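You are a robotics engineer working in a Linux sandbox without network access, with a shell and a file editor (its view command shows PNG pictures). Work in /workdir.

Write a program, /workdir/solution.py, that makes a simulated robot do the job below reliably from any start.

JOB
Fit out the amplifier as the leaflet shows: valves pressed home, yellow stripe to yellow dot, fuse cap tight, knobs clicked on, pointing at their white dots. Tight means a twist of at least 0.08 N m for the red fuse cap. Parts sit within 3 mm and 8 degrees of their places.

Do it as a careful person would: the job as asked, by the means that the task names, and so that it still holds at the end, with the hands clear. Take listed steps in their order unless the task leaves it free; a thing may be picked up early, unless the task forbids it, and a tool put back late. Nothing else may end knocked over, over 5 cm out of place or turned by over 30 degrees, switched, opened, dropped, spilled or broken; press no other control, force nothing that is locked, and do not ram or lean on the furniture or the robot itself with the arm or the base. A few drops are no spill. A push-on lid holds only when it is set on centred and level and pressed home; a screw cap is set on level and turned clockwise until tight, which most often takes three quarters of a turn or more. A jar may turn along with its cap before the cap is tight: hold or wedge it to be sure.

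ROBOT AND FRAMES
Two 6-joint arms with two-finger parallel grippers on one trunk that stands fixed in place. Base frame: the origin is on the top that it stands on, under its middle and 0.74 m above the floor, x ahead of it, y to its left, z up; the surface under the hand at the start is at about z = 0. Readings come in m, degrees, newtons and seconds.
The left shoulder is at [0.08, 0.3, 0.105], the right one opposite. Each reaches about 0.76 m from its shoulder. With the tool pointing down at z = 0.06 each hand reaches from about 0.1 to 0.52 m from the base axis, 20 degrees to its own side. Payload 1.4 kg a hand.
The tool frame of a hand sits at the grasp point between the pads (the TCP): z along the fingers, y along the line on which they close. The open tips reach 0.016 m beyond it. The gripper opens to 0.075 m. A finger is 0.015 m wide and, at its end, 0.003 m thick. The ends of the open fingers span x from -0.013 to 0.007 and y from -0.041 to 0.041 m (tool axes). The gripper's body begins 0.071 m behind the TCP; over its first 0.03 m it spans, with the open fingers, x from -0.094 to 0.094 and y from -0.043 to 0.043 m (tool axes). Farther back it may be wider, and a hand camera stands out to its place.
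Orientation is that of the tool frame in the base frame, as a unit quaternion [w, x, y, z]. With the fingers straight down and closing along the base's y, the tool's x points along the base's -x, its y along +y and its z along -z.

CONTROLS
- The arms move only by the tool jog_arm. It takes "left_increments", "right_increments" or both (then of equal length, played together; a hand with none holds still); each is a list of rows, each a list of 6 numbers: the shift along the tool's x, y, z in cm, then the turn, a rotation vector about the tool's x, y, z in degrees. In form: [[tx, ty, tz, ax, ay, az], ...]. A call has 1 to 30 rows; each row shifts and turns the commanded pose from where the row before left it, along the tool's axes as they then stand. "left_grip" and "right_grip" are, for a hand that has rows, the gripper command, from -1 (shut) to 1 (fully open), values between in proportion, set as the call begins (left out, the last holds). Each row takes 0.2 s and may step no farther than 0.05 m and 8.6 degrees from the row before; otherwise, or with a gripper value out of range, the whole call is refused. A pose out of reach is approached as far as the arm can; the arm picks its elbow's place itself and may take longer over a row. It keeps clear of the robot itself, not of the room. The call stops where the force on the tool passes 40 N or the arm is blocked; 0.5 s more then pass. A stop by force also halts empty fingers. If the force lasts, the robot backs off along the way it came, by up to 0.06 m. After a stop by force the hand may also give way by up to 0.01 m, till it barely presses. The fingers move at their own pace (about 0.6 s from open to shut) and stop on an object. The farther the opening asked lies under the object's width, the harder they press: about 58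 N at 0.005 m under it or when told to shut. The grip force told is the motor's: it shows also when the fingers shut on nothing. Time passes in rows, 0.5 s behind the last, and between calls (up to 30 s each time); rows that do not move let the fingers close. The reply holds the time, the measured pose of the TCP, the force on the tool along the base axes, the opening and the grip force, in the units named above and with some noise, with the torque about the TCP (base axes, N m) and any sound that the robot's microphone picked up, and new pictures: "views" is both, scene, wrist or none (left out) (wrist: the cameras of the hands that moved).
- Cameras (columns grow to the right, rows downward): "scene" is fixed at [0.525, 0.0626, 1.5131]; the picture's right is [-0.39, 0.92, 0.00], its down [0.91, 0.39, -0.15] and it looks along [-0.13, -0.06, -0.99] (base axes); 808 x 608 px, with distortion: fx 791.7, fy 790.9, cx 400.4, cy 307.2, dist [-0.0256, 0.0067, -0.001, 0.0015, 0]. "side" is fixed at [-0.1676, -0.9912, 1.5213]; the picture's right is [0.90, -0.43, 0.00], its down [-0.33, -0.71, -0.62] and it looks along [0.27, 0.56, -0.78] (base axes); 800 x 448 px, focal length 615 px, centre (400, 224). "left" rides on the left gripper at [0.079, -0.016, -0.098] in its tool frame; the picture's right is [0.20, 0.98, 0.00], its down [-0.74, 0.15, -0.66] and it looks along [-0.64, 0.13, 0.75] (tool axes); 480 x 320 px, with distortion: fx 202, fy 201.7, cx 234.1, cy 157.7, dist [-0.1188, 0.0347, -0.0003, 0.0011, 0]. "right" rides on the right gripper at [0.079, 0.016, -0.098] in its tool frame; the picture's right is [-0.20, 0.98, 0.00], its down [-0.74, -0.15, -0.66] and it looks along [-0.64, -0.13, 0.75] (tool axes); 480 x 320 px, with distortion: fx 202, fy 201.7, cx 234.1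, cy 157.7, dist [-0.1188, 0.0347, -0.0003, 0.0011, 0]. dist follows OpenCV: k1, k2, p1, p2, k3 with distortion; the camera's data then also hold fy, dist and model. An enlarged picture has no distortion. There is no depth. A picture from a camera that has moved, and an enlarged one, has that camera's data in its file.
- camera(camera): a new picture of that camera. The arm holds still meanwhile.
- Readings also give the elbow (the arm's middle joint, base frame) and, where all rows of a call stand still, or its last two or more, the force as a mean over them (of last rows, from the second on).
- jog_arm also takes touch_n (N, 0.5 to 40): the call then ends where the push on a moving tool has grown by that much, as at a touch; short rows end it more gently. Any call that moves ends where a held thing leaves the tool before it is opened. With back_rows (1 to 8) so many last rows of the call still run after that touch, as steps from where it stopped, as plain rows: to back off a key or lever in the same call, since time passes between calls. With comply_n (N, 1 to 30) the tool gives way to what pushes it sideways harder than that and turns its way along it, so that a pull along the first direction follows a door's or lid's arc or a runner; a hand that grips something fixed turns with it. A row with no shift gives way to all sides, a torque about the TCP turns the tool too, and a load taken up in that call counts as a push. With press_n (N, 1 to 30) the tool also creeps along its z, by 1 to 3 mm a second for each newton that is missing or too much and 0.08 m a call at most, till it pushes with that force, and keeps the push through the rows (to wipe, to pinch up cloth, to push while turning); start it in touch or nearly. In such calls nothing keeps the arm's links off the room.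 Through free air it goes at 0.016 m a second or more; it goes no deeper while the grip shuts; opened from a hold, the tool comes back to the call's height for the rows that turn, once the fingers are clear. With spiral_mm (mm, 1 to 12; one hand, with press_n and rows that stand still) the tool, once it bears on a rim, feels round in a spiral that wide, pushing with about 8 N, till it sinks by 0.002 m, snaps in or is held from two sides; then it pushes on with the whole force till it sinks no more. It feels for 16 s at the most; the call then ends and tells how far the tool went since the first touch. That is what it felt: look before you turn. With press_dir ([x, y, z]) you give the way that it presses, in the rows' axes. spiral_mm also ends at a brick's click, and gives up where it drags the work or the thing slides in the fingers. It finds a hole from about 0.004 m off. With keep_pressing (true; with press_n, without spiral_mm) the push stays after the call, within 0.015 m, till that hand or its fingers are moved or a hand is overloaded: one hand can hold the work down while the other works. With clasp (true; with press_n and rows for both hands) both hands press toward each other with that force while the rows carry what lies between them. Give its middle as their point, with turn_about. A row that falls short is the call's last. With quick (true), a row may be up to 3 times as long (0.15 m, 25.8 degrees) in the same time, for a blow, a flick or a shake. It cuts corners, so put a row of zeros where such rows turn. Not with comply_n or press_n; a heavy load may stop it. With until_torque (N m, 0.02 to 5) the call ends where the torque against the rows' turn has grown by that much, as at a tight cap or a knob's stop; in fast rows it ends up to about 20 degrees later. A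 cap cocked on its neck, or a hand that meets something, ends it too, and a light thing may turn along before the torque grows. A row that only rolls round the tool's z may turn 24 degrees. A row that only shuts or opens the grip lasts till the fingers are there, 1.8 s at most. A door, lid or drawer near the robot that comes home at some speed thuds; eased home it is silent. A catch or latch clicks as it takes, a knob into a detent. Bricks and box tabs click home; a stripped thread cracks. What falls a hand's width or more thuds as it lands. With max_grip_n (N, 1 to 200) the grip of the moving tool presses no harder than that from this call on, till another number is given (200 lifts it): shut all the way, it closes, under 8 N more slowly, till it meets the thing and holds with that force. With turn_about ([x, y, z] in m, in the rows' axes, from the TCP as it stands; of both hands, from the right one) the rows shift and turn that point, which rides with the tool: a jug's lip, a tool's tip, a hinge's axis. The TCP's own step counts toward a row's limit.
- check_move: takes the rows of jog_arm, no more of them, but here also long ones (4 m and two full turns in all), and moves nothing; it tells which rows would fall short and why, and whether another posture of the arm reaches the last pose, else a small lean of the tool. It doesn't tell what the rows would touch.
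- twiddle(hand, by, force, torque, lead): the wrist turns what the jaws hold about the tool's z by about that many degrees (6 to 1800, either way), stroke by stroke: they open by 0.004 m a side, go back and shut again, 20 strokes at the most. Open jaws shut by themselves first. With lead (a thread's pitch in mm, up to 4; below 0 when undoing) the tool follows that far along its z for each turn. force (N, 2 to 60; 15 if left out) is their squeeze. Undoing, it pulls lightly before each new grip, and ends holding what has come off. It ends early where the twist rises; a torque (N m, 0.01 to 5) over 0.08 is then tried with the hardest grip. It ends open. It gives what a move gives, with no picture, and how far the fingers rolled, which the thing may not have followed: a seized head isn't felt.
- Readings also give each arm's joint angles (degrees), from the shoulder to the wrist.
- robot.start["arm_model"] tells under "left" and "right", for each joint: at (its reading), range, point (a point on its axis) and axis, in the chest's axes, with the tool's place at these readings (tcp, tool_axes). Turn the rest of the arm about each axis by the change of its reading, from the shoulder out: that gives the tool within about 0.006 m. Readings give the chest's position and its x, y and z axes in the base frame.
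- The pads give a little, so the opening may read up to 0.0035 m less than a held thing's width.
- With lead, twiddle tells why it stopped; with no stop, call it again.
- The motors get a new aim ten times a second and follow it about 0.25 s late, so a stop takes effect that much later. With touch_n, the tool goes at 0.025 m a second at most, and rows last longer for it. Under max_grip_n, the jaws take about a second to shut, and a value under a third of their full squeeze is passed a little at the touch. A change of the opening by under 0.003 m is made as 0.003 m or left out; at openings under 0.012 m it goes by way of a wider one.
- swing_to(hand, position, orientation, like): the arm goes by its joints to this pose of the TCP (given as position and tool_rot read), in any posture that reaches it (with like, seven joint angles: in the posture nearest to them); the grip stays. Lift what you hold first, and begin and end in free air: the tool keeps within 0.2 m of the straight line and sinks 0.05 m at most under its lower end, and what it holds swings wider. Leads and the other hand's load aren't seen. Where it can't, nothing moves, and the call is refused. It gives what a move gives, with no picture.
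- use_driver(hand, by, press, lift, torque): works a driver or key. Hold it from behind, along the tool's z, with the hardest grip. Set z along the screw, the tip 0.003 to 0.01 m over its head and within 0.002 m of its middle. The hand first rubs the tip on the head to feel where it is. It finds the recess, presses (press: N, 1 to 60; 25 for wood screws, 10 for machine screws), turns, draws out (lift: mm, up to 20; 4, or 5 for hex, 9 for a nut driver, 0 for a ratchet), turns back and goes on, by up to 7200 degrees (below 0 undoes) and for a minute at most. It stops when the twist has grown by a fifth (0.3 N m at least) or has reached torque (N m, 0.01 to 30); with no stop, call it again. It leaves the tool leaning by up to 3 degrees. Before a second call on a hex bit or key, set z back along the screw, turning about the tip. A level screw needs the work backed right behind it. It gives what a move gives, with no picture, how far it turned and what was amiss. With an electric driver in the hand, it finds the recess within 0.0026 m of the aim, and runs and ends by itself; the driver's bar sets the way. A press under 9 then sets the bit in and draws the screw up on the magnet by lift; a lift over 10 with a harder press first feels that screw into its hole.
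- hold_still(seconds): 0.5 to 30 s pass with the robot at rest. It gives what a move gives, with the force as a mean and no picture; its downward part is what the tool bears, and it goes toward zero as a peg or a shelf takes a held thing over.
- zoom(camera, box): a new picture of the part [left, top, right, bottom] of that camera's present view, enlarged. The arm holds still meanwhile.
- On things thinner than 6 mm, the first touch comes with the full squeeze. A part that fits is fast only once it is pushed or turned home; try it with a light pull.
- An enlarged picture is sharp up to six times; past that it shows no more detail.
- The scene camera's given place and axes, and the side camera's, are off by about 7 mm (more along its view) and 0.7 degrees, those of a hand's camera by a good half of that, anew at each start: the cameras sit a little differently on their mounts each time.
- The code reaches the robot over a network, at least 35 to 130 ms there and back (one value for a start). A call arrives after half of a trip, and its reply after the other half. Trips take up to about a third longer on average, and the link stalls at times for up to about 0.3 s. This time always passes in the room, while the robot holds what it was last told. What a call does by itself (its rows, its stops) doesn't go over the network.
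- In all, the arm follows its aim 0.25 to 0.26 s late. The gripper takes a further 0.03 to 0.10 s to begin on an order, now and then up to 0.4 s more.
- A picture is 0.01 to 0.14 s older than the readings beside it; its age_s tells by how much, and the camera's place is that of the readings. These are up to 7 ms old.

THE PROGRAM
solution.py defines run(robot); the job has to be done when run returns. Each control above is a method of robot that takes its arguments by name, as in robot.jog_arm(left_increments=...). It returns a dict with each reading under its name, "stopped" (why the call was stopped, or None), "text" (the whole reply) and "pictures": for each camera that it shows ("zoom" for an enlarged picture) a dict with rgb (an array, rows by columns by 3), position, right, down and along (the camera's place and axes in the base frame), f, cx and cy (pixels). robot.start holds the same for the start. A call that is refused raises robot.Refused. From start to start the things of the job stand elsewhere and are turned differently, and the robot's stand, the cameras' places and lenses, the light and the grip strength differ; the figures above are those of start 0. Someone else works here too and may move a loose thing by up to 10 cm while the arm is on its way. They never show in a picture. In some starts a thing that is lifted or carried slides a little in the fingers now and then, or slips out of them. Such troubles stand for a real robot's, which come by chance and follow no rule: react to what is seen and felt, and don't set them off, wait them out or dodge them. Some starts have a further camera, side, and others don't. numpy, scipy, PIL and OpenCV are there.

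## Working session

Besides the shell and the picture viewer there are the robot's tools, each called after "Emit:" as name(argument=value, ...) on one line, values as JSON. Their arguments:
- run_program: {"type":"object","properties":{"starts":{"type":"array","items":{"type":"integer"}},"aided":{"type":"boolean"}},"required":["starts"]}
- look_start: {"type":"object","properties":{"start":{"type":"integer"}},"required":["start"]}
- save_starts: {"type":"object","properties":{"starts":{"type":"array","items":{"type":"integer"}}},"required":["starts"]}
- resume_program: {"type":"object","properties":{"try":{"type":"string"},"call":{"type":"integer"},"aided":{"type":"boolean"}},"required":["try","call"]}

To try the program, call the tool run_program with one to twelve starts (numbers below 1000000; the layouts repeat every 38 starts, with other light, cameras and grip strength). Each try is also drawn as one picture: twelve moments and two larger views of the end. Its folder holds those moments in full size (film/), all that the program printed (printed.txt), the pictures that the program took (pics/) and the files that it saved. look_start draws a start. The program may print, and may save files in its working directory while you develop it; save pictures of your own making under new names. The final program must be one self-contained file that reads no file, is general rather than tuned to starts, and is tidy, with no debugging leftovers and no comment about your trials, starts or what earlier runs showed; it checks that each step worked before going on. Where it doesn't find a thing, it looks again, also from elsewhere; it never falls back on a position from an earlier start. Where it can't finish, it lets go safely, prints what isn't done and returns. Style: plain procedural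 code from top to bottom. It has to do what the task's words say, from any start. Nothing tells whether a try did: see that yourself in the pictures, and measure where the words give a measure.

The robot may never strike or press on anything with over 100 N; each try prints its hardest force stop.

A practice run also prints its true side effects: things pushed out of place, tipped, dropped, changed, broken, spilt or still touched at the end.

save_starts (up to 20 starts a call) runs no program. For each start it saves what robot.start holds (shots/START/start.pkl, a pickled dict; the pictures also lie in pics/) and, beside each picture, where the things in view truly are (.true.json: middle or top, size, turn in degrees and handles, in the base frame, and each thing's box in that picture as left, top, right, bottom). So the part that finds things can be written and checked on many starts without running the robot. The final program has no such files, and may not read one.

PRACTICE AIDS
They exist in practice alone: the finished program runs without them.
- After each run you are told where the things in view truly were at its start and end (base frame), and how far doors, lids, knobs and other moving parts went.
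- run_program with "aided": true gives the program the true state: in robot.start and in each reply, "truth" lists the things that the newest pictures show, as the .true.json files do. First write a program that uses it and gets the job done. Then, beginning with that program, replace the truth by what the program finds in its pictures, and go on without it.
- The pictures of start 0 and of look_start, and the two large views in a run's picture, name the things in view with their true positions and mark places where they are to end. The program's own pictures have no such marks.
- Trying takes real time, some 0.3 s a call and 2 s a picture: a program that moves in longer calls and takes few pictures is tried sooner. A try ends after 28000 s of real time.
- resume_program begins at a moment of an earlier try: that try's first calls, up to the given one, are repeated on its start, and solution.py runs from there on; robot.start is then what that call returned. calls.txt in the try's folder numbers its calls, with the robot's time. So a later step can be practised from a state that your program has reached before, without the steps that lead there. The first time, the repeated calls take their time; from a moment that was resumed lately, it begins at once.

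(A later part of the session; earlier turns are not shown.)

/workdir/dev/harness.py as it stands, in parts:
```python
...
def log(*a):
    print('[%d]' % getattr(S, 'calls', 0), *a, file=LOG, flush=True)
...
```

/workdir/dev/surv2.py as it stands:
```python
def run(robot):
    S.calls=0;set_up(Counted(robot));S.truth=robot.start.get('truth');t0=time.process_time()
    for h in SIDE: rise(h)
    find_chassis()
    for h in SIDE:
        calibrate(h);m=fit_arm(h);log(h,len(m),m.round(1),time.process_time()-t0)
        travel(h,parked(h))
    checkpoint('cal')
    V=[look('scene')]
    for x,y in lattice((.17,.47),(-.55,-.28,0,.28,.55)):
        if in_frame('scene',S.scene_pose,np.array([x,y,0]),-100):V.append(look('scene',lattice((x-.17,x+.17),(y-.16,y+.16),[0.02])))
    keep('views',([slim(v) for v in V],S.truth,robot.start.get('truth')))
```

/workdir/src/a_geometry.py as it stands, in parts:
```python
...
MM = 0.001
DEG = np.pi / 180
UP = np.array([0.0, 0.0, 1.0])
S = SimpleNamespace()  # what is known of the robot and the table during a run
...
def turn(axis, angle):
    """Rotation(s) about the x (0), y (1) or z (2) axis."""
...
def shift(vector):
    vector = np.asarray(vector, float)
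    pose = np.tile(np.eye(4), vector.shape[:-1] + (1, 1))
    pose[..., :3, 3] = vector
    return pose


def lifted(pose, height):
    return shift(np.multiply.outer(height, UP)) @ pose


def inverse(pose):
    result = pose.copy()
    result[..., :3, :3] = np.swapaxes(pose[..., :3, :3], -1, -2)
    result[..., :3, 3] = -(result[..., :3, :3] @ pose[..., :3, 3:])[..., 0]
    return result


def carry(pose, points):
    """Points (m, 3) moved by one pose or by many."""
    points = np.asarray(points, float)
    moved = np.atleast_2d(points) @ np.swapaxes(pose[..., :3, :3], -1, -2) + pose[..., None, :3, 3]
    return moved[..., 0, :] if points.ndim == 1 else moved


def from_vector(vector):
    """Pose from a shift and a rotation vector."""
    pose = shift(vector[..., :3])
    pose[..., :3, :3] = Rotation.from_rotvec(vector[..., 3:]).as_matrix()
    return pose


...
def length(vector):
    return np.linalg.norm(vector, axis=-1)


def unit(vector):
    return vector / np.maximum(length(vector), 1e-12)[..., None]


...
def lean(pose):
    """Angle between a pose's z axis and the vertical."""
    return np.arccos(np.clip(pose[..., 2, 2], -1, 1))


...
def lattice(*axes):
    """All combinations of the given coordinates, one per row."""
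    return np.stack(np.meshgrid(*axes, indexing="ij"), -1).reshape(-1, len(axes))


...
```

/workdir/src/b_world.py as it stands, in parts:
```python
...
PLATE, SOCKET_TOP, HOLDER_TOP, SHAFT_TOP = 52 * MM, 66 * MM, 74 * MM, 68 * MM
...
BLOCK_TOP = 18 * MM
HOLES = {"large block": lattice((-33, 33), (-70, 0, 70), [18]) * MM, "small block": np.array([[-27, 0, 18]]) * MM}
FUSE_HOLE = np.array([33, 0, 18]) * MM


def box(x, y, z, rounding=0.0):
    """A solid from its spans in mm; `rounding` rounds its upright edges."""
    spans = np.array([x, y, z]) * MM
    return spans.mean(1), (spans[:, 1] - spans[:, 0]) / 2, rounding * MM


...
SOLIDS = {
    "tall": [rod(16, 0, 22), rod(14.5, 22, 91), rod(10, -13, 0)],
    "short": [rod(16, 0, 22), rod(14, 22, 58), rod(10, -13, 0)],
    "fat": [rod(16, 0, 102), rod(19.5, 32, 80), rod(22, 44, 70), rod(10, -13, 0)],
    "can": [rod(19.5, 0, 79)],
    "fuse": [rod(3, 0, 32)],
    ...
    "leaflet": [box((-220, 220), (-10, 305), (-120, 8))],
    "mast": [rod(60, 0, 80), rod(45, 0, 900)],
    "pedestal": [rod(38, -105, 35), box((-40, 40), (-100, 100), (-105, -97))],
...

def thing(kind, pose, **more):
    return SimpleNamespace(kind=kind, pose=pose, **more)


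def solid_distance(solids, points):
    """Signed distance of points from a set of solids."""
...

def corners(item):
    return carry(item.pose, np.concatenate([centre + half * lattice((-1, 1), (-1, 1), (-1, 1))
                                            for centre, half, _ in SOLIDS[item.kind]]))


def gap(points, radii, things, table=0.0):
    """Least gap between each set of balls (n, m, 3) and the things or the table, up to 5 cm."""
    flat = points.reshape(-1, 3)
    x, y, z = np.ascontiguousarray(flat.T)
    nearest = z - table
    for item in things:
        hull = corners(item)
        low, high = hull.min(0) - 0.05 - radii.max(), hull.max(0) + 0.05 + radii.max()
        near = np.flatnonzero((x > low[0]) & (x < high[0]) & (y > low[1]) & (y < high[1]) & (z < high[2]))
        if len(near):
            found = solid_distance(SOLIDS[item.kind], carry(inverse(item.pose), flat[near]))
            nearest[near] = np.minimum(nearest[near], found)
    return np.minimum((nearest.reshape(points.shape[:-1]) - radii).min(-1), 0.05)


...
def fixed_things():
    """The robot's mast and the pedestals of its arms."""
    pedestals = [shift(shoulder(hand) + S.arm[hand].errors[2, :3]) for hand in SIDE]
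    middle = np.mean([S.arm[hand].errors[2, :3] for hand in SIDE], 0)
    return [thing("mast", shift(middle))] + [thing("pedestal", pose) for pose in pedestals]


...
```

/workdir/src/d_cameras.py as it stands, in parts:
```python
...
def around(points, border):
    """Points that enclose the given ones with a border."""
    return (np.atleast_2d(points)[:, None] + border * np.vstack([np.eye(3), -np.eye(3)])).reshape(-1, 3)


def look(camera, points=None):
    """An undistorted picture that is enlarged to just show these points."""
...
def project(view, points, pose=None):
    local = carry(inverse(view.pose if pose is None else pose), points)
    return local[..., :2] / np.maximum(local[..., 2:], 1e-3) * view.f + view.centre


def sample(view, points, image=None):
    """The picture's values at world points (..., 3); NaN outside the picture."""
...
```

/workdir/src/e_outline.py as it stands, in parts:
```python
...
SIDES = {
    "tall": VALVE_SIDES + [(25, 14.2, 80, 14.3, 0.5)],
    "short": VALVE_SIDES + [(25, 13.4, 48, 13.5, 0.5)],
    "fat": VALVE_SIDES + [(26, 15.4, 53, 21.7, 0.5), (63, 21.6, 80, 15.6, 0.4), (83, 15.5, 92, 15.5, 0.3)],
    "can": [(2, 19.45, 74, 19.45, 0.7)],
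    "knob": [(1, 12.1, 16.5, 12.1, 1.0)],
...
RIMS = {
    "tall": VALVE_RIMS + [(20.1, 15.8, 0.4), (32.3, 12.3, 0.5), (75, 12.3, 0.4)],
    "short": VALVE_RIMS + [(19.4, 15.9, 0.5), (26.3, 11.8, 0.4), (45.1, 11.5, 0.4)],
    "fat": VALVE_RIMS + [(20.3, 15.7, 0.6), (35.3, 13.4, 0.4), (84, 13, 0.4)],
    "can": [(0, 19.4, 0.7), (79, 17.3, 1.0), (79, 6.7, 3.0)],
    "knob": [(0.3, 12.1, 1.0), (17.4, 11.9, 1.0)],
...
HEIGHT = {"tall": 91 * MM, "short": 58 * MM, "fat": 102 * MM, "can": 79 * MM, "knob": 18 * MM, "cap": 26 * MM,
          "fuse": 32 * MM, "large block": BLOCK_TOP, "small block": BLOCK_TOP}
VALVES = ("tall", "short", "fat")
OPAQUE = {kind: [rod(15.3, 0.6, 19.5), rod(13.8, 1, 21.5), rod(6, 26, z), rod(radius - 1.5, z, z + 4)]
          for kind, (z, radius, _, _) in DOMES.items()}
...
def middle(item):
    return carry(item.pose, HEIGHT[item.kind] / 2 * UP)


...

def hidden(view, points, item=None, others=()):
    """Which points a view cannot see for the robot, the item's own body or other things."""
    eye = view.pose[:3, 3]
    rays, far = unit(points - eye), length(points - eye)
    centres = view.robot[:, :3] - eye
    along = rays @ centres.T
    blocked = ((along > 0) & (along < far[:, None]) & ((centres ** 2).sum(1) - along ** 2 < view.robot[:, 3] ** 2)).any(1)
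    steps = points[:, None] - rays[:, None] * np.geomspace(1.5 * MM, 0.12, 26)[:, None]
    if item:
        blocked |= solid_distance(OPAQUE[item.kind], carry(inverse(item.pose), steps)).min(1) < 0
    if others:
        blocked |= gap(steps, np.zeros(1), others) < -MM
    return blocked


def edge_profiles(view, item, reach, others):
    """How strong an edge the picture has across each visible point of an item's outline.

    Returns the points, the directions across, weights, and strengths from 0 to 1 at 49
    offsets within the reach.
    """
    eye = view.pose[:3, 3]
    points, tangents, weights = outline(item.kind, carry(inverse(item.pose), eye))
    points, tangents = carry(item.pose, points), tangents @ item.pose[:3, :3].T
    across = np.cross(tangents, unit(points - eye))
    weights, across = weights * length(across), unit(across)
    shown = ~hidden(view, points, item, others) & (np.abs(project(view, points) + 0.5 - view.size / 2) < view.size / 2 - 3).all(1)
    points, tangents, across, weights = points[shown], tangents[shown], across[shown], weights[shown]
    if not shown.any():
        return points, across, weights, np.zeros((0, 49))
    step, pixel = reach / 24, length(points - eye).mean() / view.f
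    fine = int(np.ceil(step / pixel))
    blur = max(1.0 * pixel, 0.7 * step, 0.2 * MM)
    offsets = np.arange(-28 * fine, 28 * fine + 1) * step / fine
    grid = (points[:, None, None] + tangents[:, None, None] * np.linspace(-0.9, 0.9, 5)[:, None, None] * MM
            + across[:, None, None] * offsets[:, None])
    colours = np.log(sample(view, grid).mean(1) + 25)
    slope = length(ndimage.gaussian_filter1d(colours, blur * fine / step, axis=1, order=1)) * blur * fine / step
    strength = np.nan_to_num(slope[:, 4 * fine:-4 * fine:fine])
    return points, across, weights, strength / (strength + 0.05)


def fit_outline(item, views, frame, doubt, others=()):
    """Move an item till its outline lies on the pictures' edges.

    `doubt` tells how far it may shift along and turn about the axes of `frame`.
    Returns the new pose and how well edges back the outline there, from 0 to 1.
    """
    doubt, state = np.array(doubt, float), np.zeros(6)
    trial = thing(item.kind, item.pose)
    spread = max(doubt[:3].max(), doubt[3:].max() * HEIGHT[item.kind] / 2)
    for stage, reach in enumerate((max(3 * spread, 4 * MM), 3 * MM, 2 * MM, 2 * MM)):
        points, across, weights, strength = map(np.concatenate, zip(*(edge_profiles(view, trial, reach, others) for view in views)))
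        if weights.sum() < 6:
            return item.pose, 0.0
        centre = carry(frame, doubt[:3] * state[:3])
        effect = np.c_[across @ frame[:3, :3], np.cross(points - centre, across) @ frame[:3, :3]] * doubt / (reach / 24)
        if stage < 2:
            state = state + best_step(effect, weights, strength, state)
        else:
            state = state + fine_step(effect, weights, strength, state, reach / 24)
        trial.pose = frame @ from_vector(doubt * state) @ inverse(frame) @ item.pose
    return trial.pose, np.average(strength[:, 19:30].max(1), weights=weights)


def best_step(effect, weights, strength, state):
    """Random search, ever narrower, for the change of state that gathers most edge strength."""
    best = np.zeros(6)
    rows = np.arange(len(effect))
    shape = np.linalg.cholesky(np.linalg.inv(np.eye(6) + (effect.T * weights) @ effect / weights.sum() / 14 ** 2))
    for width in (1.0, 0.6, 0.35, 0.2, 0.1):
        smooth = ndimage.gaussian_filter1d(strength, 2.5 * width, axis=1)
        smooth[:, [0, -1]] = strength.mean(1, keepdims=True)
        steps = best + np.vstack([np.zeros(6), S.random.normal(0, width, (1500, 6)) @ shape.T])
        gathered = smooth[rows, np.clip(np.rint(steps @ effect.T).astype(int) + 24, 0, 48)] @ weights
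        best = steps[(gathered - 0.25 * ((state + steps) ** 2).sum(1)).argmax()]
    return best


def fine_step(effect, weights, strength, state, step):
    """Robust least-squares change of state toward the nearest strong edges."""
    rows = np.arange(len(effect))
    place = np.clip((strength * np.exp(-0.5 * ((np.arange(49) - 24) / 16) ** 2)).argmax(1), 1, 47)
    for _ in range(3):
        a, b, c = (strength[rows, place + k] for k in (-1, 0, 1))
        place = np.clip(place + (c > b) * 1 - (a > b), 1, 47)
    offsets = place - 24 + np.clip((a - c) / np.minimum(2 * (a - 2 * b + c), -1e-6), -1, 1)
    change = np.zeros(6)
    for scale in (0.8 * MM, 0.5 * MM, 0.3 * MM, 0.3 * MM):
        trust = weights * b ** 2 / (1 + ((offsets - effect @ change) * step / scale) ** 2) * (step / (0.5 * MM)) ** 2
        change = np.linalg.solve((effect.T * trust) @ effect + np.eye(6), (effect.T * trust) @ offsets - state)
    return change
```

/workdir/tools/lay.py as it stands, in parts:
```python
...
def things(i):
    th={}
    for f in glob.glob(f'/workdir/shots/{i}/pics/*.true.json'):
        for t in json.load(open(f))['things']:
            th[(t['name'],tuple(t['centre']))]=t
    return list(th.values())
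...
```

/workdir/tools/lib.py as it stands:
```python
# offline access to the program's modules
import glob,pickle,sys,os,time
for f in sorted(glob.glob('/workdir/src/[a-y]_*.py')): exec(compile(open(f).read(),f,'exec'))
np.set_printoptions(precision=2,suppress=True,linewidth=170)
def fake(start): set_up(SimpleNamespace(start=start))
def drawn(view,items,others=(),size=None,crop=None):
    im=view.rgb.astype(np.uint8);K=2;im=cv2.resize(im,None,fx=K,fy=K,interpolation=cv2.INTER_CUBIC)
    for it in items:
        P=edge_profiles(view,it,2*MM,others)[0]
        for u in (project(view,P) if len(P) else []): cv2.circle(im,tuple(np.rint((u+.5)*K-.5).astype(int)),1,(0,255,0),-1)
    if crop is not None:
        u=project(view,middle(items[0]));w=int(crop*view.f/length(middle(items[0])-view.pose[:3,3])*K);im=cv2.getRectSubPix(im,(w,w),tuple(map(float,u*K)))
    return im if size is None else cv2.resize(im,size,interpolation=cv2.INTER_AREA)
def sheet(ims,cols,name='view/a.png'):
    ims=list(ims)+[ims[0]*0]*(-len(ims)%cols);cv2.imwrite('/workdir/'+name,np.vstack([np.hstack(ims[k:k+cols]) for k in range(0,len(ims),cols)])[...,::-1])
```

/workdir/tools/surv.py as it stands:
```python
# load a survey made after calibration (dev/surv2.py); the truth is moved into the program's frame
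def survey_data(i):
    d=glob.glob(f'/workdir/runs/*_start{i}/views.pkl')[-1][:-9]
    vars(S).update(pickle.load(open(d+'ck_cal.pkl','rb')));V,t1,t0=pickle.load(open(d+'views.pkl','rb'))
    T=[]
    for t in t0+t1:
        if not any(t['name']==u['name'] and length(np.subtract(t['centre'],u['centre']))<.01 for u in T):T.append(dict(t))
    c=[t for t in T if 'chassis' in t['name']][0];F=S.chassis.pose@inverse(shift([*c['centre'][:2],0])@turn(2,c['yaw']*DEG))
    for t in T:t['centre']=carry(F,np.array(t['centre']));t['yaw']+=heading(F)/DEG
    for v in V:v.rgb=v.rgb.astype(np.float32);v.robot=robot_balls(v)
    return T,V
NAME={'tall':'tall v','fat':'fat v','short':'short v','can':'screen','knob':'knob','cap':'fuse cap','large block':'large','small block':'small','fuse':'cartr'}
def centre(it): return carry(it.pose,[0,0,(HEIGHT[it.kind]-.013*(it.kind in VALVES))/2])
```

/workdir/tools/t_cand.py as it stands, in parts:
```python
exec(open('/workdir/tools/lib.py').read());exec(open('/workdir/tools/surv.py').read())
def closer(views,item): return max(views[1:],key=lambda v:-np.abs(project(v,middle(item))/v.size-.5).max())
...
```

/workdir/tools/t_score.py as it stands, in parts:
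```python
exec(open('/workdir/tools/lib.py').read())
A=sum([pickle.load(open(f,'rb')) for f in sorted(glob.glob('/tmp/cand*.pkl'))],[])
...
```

View /workdir/view/a.png

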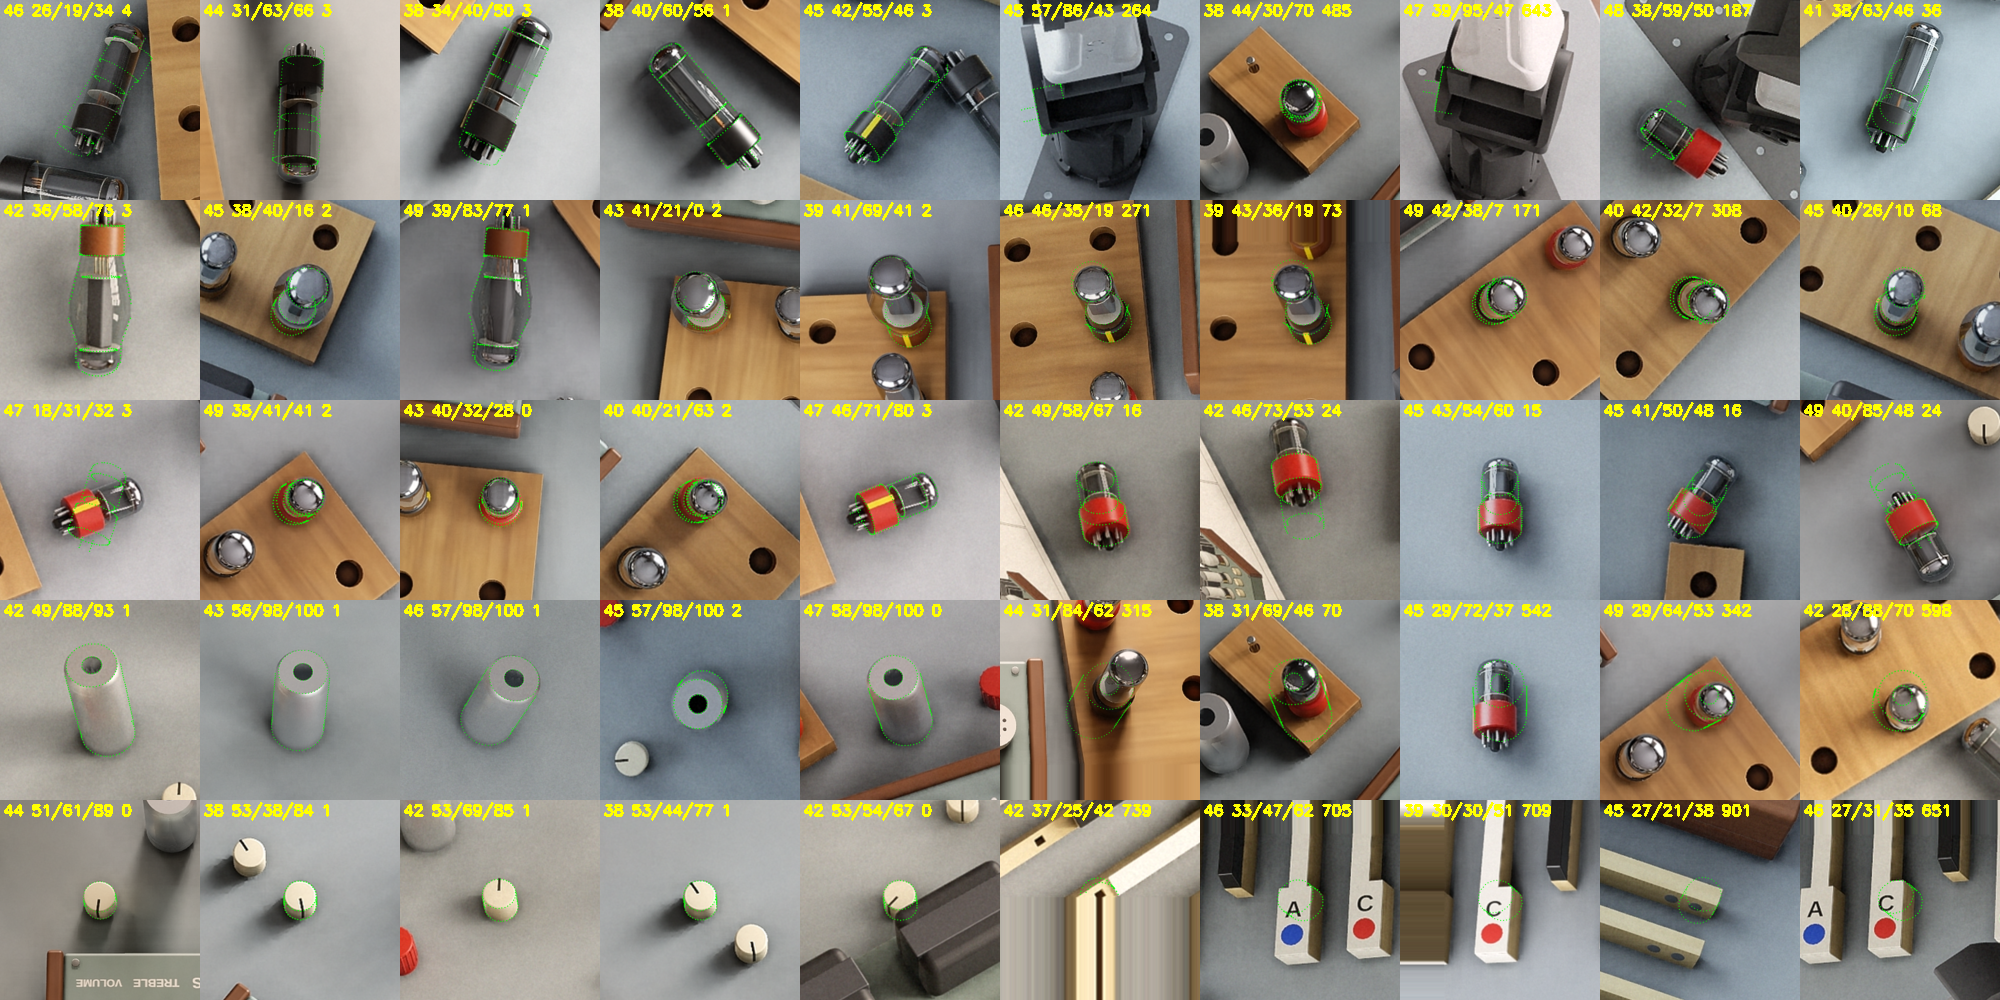

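```bash
cd /workdir && export OMP_NUM_THREADS=1 OPENBLAS_NUM_THREADS=1 && python3 - <<'E'
s=open('src/e_outline.py').read()
# edge_profiles: also give the weight that could show
s=s.replace('''def hidden(view, points, item=None, others=()):
    """Which points a view cannot see for the robot, the item's own body or other things."""
    eye = view.pose[:3, 3]
    rays, far = unit(points - eye), length(points - eye)
    centres = view.robot[:, :3] - eye
    along = rays @ centres.T
    blocked = ((along > 0) & (along < far[:, None]) & ((centres ** 2).sum(1) - along ** 2 < view.robot[:, 3] ** 2)).any(1)
    steps = points[:, None] - rays[:, None] * np.geomspace(1.5 * MM, 0.12, 26)[:, None]
    if item:
        blocked |= solid_distance(OPAQUE[item.kind], carry(inverse(item.pose), steps)).min(1) < 0
    if others:
        blocked |= gap(steps, np.zeros(1), others) < -MM
    return blocked
''','''def toward_eye(view, points):
    """Steps from each point toward a view's camera."""
    return points[:, None] + unit(view.pose[:3, 3] - points)[:, None] * np.geomspace(1.5 * MM, 0.12, 20)[:, None]


def facing(view, points, item):
    """Which points an item's own body leaves in sight."""
    return solid_distance(OPAQUE[item.kind], carry(inverse(item.pose), toward_eye(view, points))).min(1) > 0


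def in_sight(view, points, others=()):
    """Which points lie in a picture, hidden neither by the robot nor by these things."""
    eye = view.pose[:3, 3]
    centres = view.robot[:, :3] - eye
    along = unit(points - eye) @ centres.T
    seen = ~((along > 0) & (along < length(points - eye)[:, None])
             & ((centres ** 2).sum(1) - along ** 2 < view.robot[:, 3] ** 2)).any(1)
    seen &= (np.abs(project(view, points) + 0.5 - view.size / 2) < view.size / 2 - 3).all(1)
    if others and seen.any():
        seen[seen] = gap(toward_eye(view, points[seen]), np.zeros(1), others, -1.0, 0.0) > -MM
    return seen
''')
s=s.replace('''    Returns the points, the directions across, weights, and strengths from 0 to 1 at 49
    offsets within the reach.
''','''    Returns the points, the directions across, weights, strengths from 0 to 1 at 49
    offsets within the reach, and the weights of the points that other things hide.
''')
s=s.replace('''    shown = ~hidden(view, points, item, others) & (np.abs(project(view, points) + 0.5 - view.size / 2) < view.size / 2 - 3).all(1)
    points, tangents, across, weights = points[shown], tangents[shown], across[shown], weights[shown]
    if not shown.any():
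        return points, across, weights, np.zeros((0, 49))
''','''    front, seen = facing(view, points, item), in_sight(view, points, others)
    covered = weights[front & ~seen]
    points, tangents, across, weights = (column[front & seen] for column in (points, tangents, across, weights))
    if not len(points):
        return points, across, weights, np.zeros((0, 49)), covered
''')
s=s.replace('''    return points, across, weights, strength / (strength + 0.05)
''','''    return points, across, weights, strength / (strength + 0.06), covered
''')
a=s.index('def fit_outline');b=s.index('def best_step')
s=s[:a]+'''def fit_outline(item, views, frame, doubt, others=()):
    """Move an item till its outline lies on the pictures' edges.

    `doubt` tells how far it may shift along and turn about the axes of `frame`.
    Returns the new pose and how well edges back the outline there, from 0 to 1.
    """
    doubt, state = np.array(doubt, float), np.zeros(6)
    trial = thing(item.kind, item.pose)
    spread = max(doubt[:3].max(), doubt[3:].max() * HEIGHT[item.kind] / 2)
    for reach, stepper in ((max(3 * spread, 4 * MM), best_step), (3.5 * MM, best_step), (2 * MM, fine_step),
                           (2 * MM, fine_step), (2 * MM, None)):
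        points, across, weights, strength, covered = map(
            np.concatenate, zip(*(edge_profiles(view, trial, reach, others) for view in views)))
        if weights.sum() < 6:
            return item.pose, 0.0
        if stepper:
            centre = carry(frame, doubt[:3] * state[:3])
            effect = np.c_[across @ frame[:3, :3], np.cross(points - centre, across) @ frame[:3, :3]] * doubt
            state = state + stepper(effect / (reach / 24), weights, strength, state)
            trial.pose = frame @ from_vector(doubt * state) @ inverse(frame) @ item.pose
    crests = (strength[:, 1:-1] > strength[:, :-2]) & (strength[:, 1:-1] >= strength[:, 2:])
    hits = (strength[:, 1:-1] * crests * np.exp(-0.5 * (np.arange(-23, 24) / 7) ** 2)).max(1)
    return trial.pose, hits @ weights / (weights.sum() + 0.25 * covered.sum())


'''+s[b:]
s=s.replace('def fine_step(effect, weights, strength, state, step):','def fine_step(effect, weights, strength, state):')
s=s.replace('''    for scale in (0.8 * MM, 0.5 * MM, 0.3 * MM, 0.3 * MM):
        trust = weights * b ** 2 / (1 + ((offsets - effect @ change) * step / scale) ** 2) * (step / (0.5 * MM)) ** 2
''','''    for scale in (10, 6, 3.6, 3.6):
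        trust = weights * (b / 6) ** 2 / (1 + ((offsets - effect @ change) / scale) ** 2)
''')
s=s.replace('S.random.normal(0, width, (1500, 6))','S.random.normal(0, width, (800, 6))')
open('src/e_outline.py','w').write(s)

s=open('src/b_world.py').read()
s=s.replace('''def gap(points, radii, things, table=0.0):
    """Least gap between each set of balls (n, m, 3) and the things or the table, up to 5 cm."""
    flat = points.reshape(-1, 3)
    x, y, z = np.ascontiguousarray(flat.T)
    nearest = z - table
    for item in things:
        hull = corners(item)
        low, high = hull.min(0) - 0.05 - radii.max(), hull.max(0) + 0.05 + radii.max()
        near = np.flatnonzero((x > low[0]) & (x < high[0]) & (y > low[1]) & (y < high[1]) & (z < high[2]))
        if len(near):
            found = solid_distance(SOLIDS[item.kind], carry(inverse(item.pose), flat[near]))
            nearest[near] = np.minimum(nearest[near], found)
    return np.minimum((nearest.reshape(points.shape[:-1]) - radii).min(-1), 0.05)
''','''def gap(points, radii, things, table=0.0, enough=0.05):
    """Least gap between each set of balls (n, m, 3) and the things or the table, if not enough."""
    flat, size = points.reshape(-1, 3), np.broadcast_to(radii, points.shape[:-1]).ravel()
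    low, high = np.ascontiguousarray(flat.T) - size - enough, np.ascontiguousarray(flat.T) + size + enough
    least, most, nearest = low.min(1, initial=9), high.max(1, initial=-9), flat[:, 2] - table
    for item in things:
        hull = corners(item)
        start, end = hull.min(0), hull.max(0)
        if (start < most).all() and (end > least).all():
            near = np.flatnonzero((low[2] < end[2]) & (low[0] < end[0]) & (high[0] > start[0])
                                  & (low[1] < end[1]) & (high[1] > start[1]))
            local = carry(inverse(item.pose), flat[near])
            found = clutter_distance(item, local) if item.kind == "clutter" else solid_distance(SOLIDS[item.kind], local)
            nearest[near] = np.minimum(nearest[near], found)
    return np.minimum((nearest - size).reshape(points.shape[:-1]).min(-1), enough)
''')
s=s.replace('''def corners(item):
    return carry(item.pose, np.concatenate([centre + half * lattice((-1, 1), (-1, 1), (-1, 1))
                                            for centre, half, _ in SOLIDS[item.kind]]))
''','''def clutter_distance(item, points):
    """Distance of points from the things that are no part of the job, as mapped on the table."""
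    cells = np.clip(np.rint(points[:, :2] / CELL).astype(int), 0, np.array(item.map.shape) - 1)
    flat, z = item.map[cells[:, 0], cells[:, 1]], points[:, 2] - CLUTTER_TOP
    return np.hypot(np.maximum(flat, 0), np.maximum(z, 0)) + np.minimum(np.maximum(flat, z), 0)


def corners(item):
    return carry(item.pose, CORNERS[item.kind])
''')
s=s.replace('''    "mast": [''','''    "clutter": [box((0, 760), (0, 1600), (0, CLUTTER_TOP / MM))],
    "mast": [''')
s=s.replace('''}


def thing(''','''}
CORNERS = {kind: np.concatenate([centre + half * lattice((-1, 1), (-1, 1), (-1, 1)) for centre, half, _ in solids])
           for kind, solids in SOLIDS.items()}


def thing(''')
s=s.replace('''FUSE_HOLE = np.array([33, 0, 18]) * MM
''','''FUSE_HOLE = np.array([33, 0, 18]) * MM
CELL, CLUTTER_TOP = 2 * MM, 26 * MM
''')
open('src/b_world.py','w').write(s)
s=open('tools/lib.py').read();open('tools/lib.py','w').write(s)
E
cat > src/f_finding.py <<'E'


# ---------------------------------------------------------------- finding things

# Ranges of log brightness, log red over green and log green over blue, against a view's own grey.
COLOURS = {
    "dull": ((-9, 0.1), (-0.25, 0.3), (-0.25, 0.25)),
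    "black": ((-9, -0.8), (-0.25, 0.25), (-0.25, 0.25)),
    "red": ((-9, 9), (0.75, 9), (-0.3, 0.5)),
    "brown": ((-1.8, -0.2), (0.37, 0.85), (0.2, 0.85)),
    "wood": ((-1.3, 0.4), (0.12, 0.5), (0.2, 0.7)),
    "cream": ((-0.2, 9), (0.0, 0.2), (0.05, 0.24)),
    "yellow": ((-1.5, 9), (-0.15, 0.45), (0.65, 9)),
    "tinted": ((-9, 9), (-9, 9), (0.14, 9)),
}
# Coloured stretches of each part in mm: from and to which height, radius, and by which radius the colour has ended.
PATCHES = {
    "tall": [("black", 2, 19.5, 15.7, 21), ("glassy", 26, 86, 14, 23)],
    "short": [("red", 2, 19.5, 15.7, 21), ("glassy", 26, 54, 13, 22)],
    "fat": [("brown", 2, 19.5, 15.7, 21), ("glassy", 26, 96, 15, 30)],
    "can": [("spot", 79, 79, 4.5, 12)],
    "knob": [("cream", 3, 16, 12, 18)],
    "cap": [("red", 3, 23, 12.5, 19)],
}
STOCK = {"large block": 1, "small block": 1, "tall": 4, "fat": 1, "short": 2, "can": 2, "fuse": 1, "cap": 1, "knob": 3}
WORK_AREA = lattice(np.arange(0, 0.72, 0.003), np.arange(-0.78, 0.78, 0.003), [0])
LEANS = {"tall": (92, 25), "short": (97, 30), "fat": (98, 83, 25)}


def coloured(view, colour):
    """How much each pixel of a view has a colour, from 0 to 1."""
    if not view.colours:
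        logs = np.log(cv2.GaussianBlur(view.rgb, (0, 0), 0.6) + 12)
        table = sample(view, WORK_AREA[::23], logs)
        table = table[np.isfinite(table[:, 0])]
        table = table if len(table) > 30 else logs[::6, ::6].reshape(-1, 3)
        table = table[np.ptp(table, axis=1) <= max(0.4, np.percentile(np.ptp(table, axis=1), 10))]
        grey = np.median(table[table.mean(1) >= np.percentile(table.mean(1), 30)], 0)
        for width in (0.1, 0.06, 0.04):
            off = table - grey
            grey += np.average(off, 0, np.exp(-(np.ptp(off, axis=1) / width) ** 2 - (off.mean(1) / 0.3) ** 2) + 1e-12)
        logs -= grey.astype(np.float32)
        light = logs.mean(2)
        view.colours["tints"] = light, logs[..., 0] - logs[..., 1], logs[..., 1] - logs[..., 2]
        width = max(3 * MM * view.f / view.pose[2, 3] * -view.pose[2, 2], 1.2)
        grain = cv2.GaussianBlur(np.abs(light - cv2.GaussianBlur(light, (0, 0), width)), (0, 0), width)
        view.colours["glassy"] = np.clip(grain / 0.1 - 0.2, 0, 1) * coloured(view, "dull")
        view.colours["spot"] = np.clip((cv2.GaussianBlur(light, (0, 0), 3 * width) - light) / 0.15 - 0.3, 0, 1)
    if colour not in view.colours:
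        ranges = zip(view.colours["tints"], COLOURS[colour], (0.3, 0.06, 0.05))
        view.colours[colour] = np.prod([np.clip(np.minimum(tint - low, high - tint) / soft + 0.5, 0, 1)
                                        for tint, (low, high), soft in ranges], 0)
    return view.colours[colour]


def share(view, colour, points):
    """The share of each set of points (..., m, 3) that falls on a colour."""
    return np.nan_to_num(sample(view, points, coloured(view, colour))).mean(-1)


def rings(radius, heights, count=12):
    angles, z = lattice(np.arange(count) * 2 * np.pi / count, heights).T
    return np.c_[radius * np.cos(angles), radius * np.sin(angles), z] * MM


def probes(kind, pose):
    """For each colour of a thing, points in its frame that show it and points round about that do not."""
    if kind in HOLES:
        half, along = SOLIDS[kind][0][1], (-0.8, -0.4, 0, 0.4, 0.8)
        edge = np.vstack([lattice(along, (-1, 1), [0]), lattice((-1, 1), along, [0])])
        return [("wood", edge * (half - 5 * MM) + BLOCK_TOP * UP, edge * (half + 8 * MM) + BLOCK_TOP * UP)]
    found = []
    for colour, bottom, top, radius, beyond in PATCHES[kind]:
        level = rings(1, [0]) / MM @ pose[:3, :3]
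        outside = (level * beyond + np.outer((top + bottom) / 2 + (top - bottom) * 0.3 * level[:, 2], UP)) * MM
        inside = rings(0.7 * radius, np.linspace(bottom + 1, top - 1, 3 + int((top - bottom) / 20)), 6)
        found.append((colour, inside, outside[np.abs(level[:, 2]) < 0.8]))
    return found


def contrast(view, kind, poses):
    """How well the colours of a thing stand out at each of some poses that lean alike, up to 1."""
    scores = [share(view, colour, carry(poses, inside)) * (1 - 0.8 * share(view, colour, carry(poses, outside)))
              for colour, inside, outside in probes(kind, poses[0])]
    return np.prod(scores, 0) ** (1 / len(scores))


def resting(kind, tilt):
    """The pose of a thing that rests at a tilt on the plane z = 0, its middle over the origin."""
    if not tilt:
        return np.eye(4)
    pose = turn(1, tilt) @ shift(-HEIGHT[kind] / 2 * UP)
    profile = np.array([(radius, 0, z) for z0, r0, z1, r1, _ in SIDES[kind] for z, radius in ((z0, r0), (z1, r1))]
                       + [(radius, 0, z) for z, radius, _ in RIMS[kind]]) * MM
    return lifted(pose, -carry(pose, profile)[:, 2].min())


def ground(points):
    """Height of the table, a block or the chassis under each point."""
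    heights = np.zeros(len(points))
    for item in S.things:
        if item.kind == "chassis" or item.kind in HOLES:
            over = (np.abs(carry(inverse(item.pose), points)[:, :2]) < SOLIDS[item.kind][0][1][:2]).all(1)
            heights[over] = PLATE if item is S.chassis else BLOCK_TOP
    return heights


def guesses(view, kind, tilt, places):
    """Poses at a tilt at which a picture's colours suggest a thing, the best first."""
    rest, block = resting(kind, tilt), kind in HOLES
    colour, inside, _ = probes(kind, rest)[0]
    key = carry(rest, inside.mean(0))
    spots = places + np.outer(0 if block else ground(places), UP)
    spots = spots[sample(view, spots + key[2] * UP, coloured(view, colour)) > 0.4]
    inner, outer = (spots[:, None] + key[2] * UP + rings(radius, [0]) for radius in ((22, 110) if block else (3, 30)))
    merit = share(view, colour, inner) * (1 - share(view, colour, outer)) ** 0.5
    spots = spots[np.argsort(-merit)[:min((merit > 0.35).sum(), 4000)]]
    spots = spots[in_sight(view, spots + key[2] * UP, solid_things() + fixed_things())]
    angles = np.arange(0, 180, 4) if block else np.arange(0, 360, 9) if tilt else np.zeros(1)
    poses = (shift(spots) @ turn(2, angles * DEG)[:, None] @ shift(-key * [1, 1, 0]) @ rest).reshape(-1, 4, 4)
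    scores = contrast(view, kind, poses) if len(poses) else np.zeros(0)
    poses, kept = poses[np.argsort(-scores)[:(scores > 0.25).sum()]], []
    while len(poses) and len(kept) < (3 if block else 4 + 4 * STOCK[kind]):
        kept.append(poses[0])
        ends = carry(poses, np.outer([0, HEIGHT[kind]], UP))
        poses = poses[length(ends - ends[0]).max(1) > (0.04 if block else 0.3 * HEIGHT[kind] + 0.008)]
    return kept


def solid_things(*spared):
    return [item for item in S.things if item.kind != "clutter" and not any(item is other for other in spared)]


def refit(item, views, spread, height=0.7 * MM):
    """Fit a resting thing to pictures; returns how well its edges and its colour agree with them."""
    axis, tipped = item.pose[:3, 2], lean(item.pose) > 10 * DEG
    frame = shift(middle(item)) @ turn(2, np.arctan2(axis[1], axis[0]))
    turns = spread / HEIGHT[item.kind] * np.array([1.5, 1.5, 2]) if tipped else [0.3 * DEG, 0.3 * DEG, 1e-5]
    doubt = [spread * (1 + tipped), spread, height, *((1e-5, 1e-5, spread / 0.1) if item.kind in HOLES else turns)]
    item.pose, edges = fit_outline(item, views, frame, doubt, solid_things(item))
    return edges * np.clip(0.6 + 0.7 * colour_match(item, views), 0, 1)


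def colour_match(item, views):
    """The share of a thing's visible face that has its main colour."""
    if item.kind == "fuse":
        return 1.0
    colour, points, _ = probes(item.kind, item.pose)[0]
    inward = points
    if item.kind not in HOLES:
        _, bottom, top, radius, _ = PATCHES[item.kind][0]
        points, inward = (rings(radius + extra, np.linspace(bottom, top, 5), 24) for extra in (0.5, -0.8))
    points, inward = carry(item.pose, points), carry(item.pose, inward)
    values = np.concatenate([sample(view, inward, coloured(view, colour))
                             [facing(view, points, item) & in_sight(view, points, solid_things(item))] for view in views])
    return np.nansum(values) / (np.isfinite(values).sum() + 2)


def overlap(item, things):
    """How deep a thing reaches into any of these."""
    axis = carry(item.pose, np.outer(np.linspace(0.2, 0.8, 5) * HEIGHT[item.kind], UP))
    return -gap(axis[None], np.array([0.8 * SOLIDS[item.kind][0][2]]), things, -1.0, 0.0)[0]


def closer(views, item):
    """A view that shows a thing well: one of these, or a new enlarged one, which is added."""
    points = around(corners(item), 8 * MM)
    for view in views[1:]:
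        if (np.abs(project(view, points) / view.size - 0.5) < 0.5).all():
            return view
    if views[0].camera == "scene" and in_sight(views[0], points).any():
        views.append(look("scene", around(np.round(middle(item), 1), 0.17)))
    return views[-1]


def candidates(view, kind, tilts):
    """Things of a kind that may be in a view."""
    blocks = [item for item in S.things if item.kind in HOLES]
    if kind == "fuse":
        return [thing(kind, item.pose @ shift(FUSE_HOLE - 14 * MM * UP)) for item in blocks if item.kind == "small block"]
    places = WORK_AREA[::2 if kind in HOLES else 1]
    poses = [pose for tilt in tilts for pose in guesses(view, kind, tilt * DEG, places)]
    if kind in ("small block", "tall"):
        centre = (0.039 if kind == "tall" else 0) * UP
        poses += [shift(carry(pose, centre)) @ turn(2, np.pi) @ shift(-carry(pose, centre)) @ pose
                  for pose in poses if kind in HOLES or lean(pose) > 60 * DEG]
    if kind in VALVES:
        poses += [item.pose @ shift(hole) for item in blocks for hole in HOLES[item.kind]]
    return [thing(kind, pose) for pose in poses]


def missing(kind):
    return STOCK[kind] - sum(item.kind == kind for item in S.things)


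def find(views, kinds, needed):
    """Add what these views show of the things that are missing."""
    found = []
    for kind in filter(missing, kinds):
        for item in candidates(views[0], kind, LEANS.get(kind, [0])):
            if kind == "fuse" or overlap(item, solid_things()) < 8 * MM:
                view = closer(views, item)
                score = refit(item, [view], 3 * MM)
                found.append((refit(item, [view], 1.5 * MM, 1.5 * MM) if score > 0.6 * needed else score, item))
    for score, item in sorted(found, key=lambda entry: -entry[0]):
        if score > needed and missing(item.kind) and (item.kind == "fuse" or overlap(item, solid_things()) < 3 * MM):
            item.score = score
            S.things.append(item)
E
cat > tools/t_find.py <<'E'
exec(open('/workdir/tools/lib.py').read());exec(open('/workdir/tools/surv.py').read())
def closer(views,item): return max(views[1:],key=lambda v:-np.abs(project(v,middle(item))/v.size-.5).max())
ims=[]
for i in map(int,sys.argv[1:]):
    T,z=survey_data(i);t0=time.time();s=''
    find(z,HOLES,.3);find(z,[k for k in STOCK if k not in HOLES],.3)
    for it in sorted(S.things[2:],key=lambda it:list(STOCK).index(it.kind)):
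        d=min([length(centre(it)-t['centre']) for t in T if NAME[it.kind] in t['name']],default=.999)
        bad=d>.005 and not(d==.999 and it.kind in HOLES)
        s+=' %s%d%s'%(it.kind[:2],it.score*100,'!%d'%(d*1000) if bad else '')
        if bad or it.score<.42:im=drawn(closer(z,it),[it],(),(250,250),.15);cv2.putText(im,'%d %s %d %d'%(i,it.kind,it.score*100,d*1000),(3,15),0,.5,(255,255,0),2);ims.append(im)
    for kind in STOCK:
        for t in T:
            if NAME[kind] in t['name'] and not any(it.kind==kind and length(centre(it)-t['centre'])<.005 for it in S.things):
                s+=' MISS-'+kind;it=thing('knob',shift(t['centre']));im=drawn(closer(z,it),[thing('fuse',shift(t['centre']))],(),(250,250),.15);cv2.putText(im,'%d MISS %s'%(i,kind),(3,15),0,.5,(255,0,0),2);ims.append(im)
    print(i,'%.0fs'%(time.time()-t0),s)
pickle.dump(ims,open('/tmp/ims%d.pkl'%(int(sys.argv[1])%2),'wb'))
E
cat > tools/par.sh <<'E'
#!/bin/sh
# par.sh script first last: run a test on two cores and make a sheet of what it drew
export OMP_NUM_THREADS=1 OPENBLAS_NUM_THREADS=1; cd /workdir; rm -f /tmp/ims?.pkl
python3 tools/$1.py $(seq $2 2 $3) > /tmp/a.txt 2>&1 &
python3 tools/$1.py $(seq $(($2+1)) 2 $3) > /tmp/b.txt 2>&1; wait; cat /tmp/a.txt /tmp/b.txt | sort -s -n -k1,1
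python3 -c "
exec(open('tools/lib.py').read());I=sum([pickle.load(open(f,'rb')) for f in glob.glob('/tmp/ims?.pkl')],[])
if I:sheet(I[:48],2000//I[0].shape[1])"
E
chmod +x tools/par.sh; tools/par.sh t_find 38 49
```

```text
38 16s  la70 sm56 ta65 ta55 ta39!37 ta38!821 fa58 sh63 sh60 ca73 ca73 fu54 ca69 kn57 kn55 kn55 MISS-tall MISS-tall
39 11s  la51 sm72 ta67 ta55 ta55!5 ta44 fa52 sh63 ca70 ca70 fu55 ca64 kn72 kn72 kn70 MISS-tall MISS-short
40 14s  la60 sm81 ta66 ta59 ta44!548 ta43!276 fa59 sh63 sh38!7 ca70 ca69 fu56 ca63 kn74 kn72 kn72 MISS-tall MISS-tall MISS-short
41 10s  la66 sm79 ta60 ta59 ta56 ta35 fa56 sh64 sh56 ca72 ca70 fu60 ca68 kn70 kn69 kn68
42 11s  la55 sm73 ta63 ta56 ta37!630 ta34 fa47 sh62 sh52 ca67 ca59 fu53 ca70 kn66 kn63 kn59 MISS-tall
43 10s  la49 sm71 ta61 ta59 ta59 ta41 fa39 sh70 sh43 ca70 ca65 fu57 ca68 kn70 kn69 kn67
44 15s  la52 sm77 ta69 ta66 ta43 ta36!16 fa62 sh65 sh63 ca76 ca70 fu58 ca67 kn64 kn64 kn61 MISS-tall
45 13s  la66 sm69 ta56 ta55!264 ta54 ta54 fa42 sh64 sh60 ca70 ca66 fu67 ca65 kn72 kn68 kn68 MISS-tall
46 13s  la66 sm56 ta63 ta59 ta56 ta49 fa61 sh65 sh57 ca69 ca66 fu60 ca63 kn72 kn70 kn58
47 11s  la60 ta63 ta59 ta57 ta45!643 fa52 sh56 sh45!14 ca67 ca67 ca67 kn67 kn66 kn65 MISS-tall MISS-short MISS-fuse
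48 11s  la77 sm52 ta61 ta60 ta58 ta58 fa61 sh55 sh50 ca73 ca70 fu51 ca65 kn69 kn69 kn64
49 13s  la64 sm72 ta62 ta55 ta53 ta43 fa53 sh62 sh37!7 ca72 ca72 fu60 ca67 kn75 kn75 kn68 MISS-short
```

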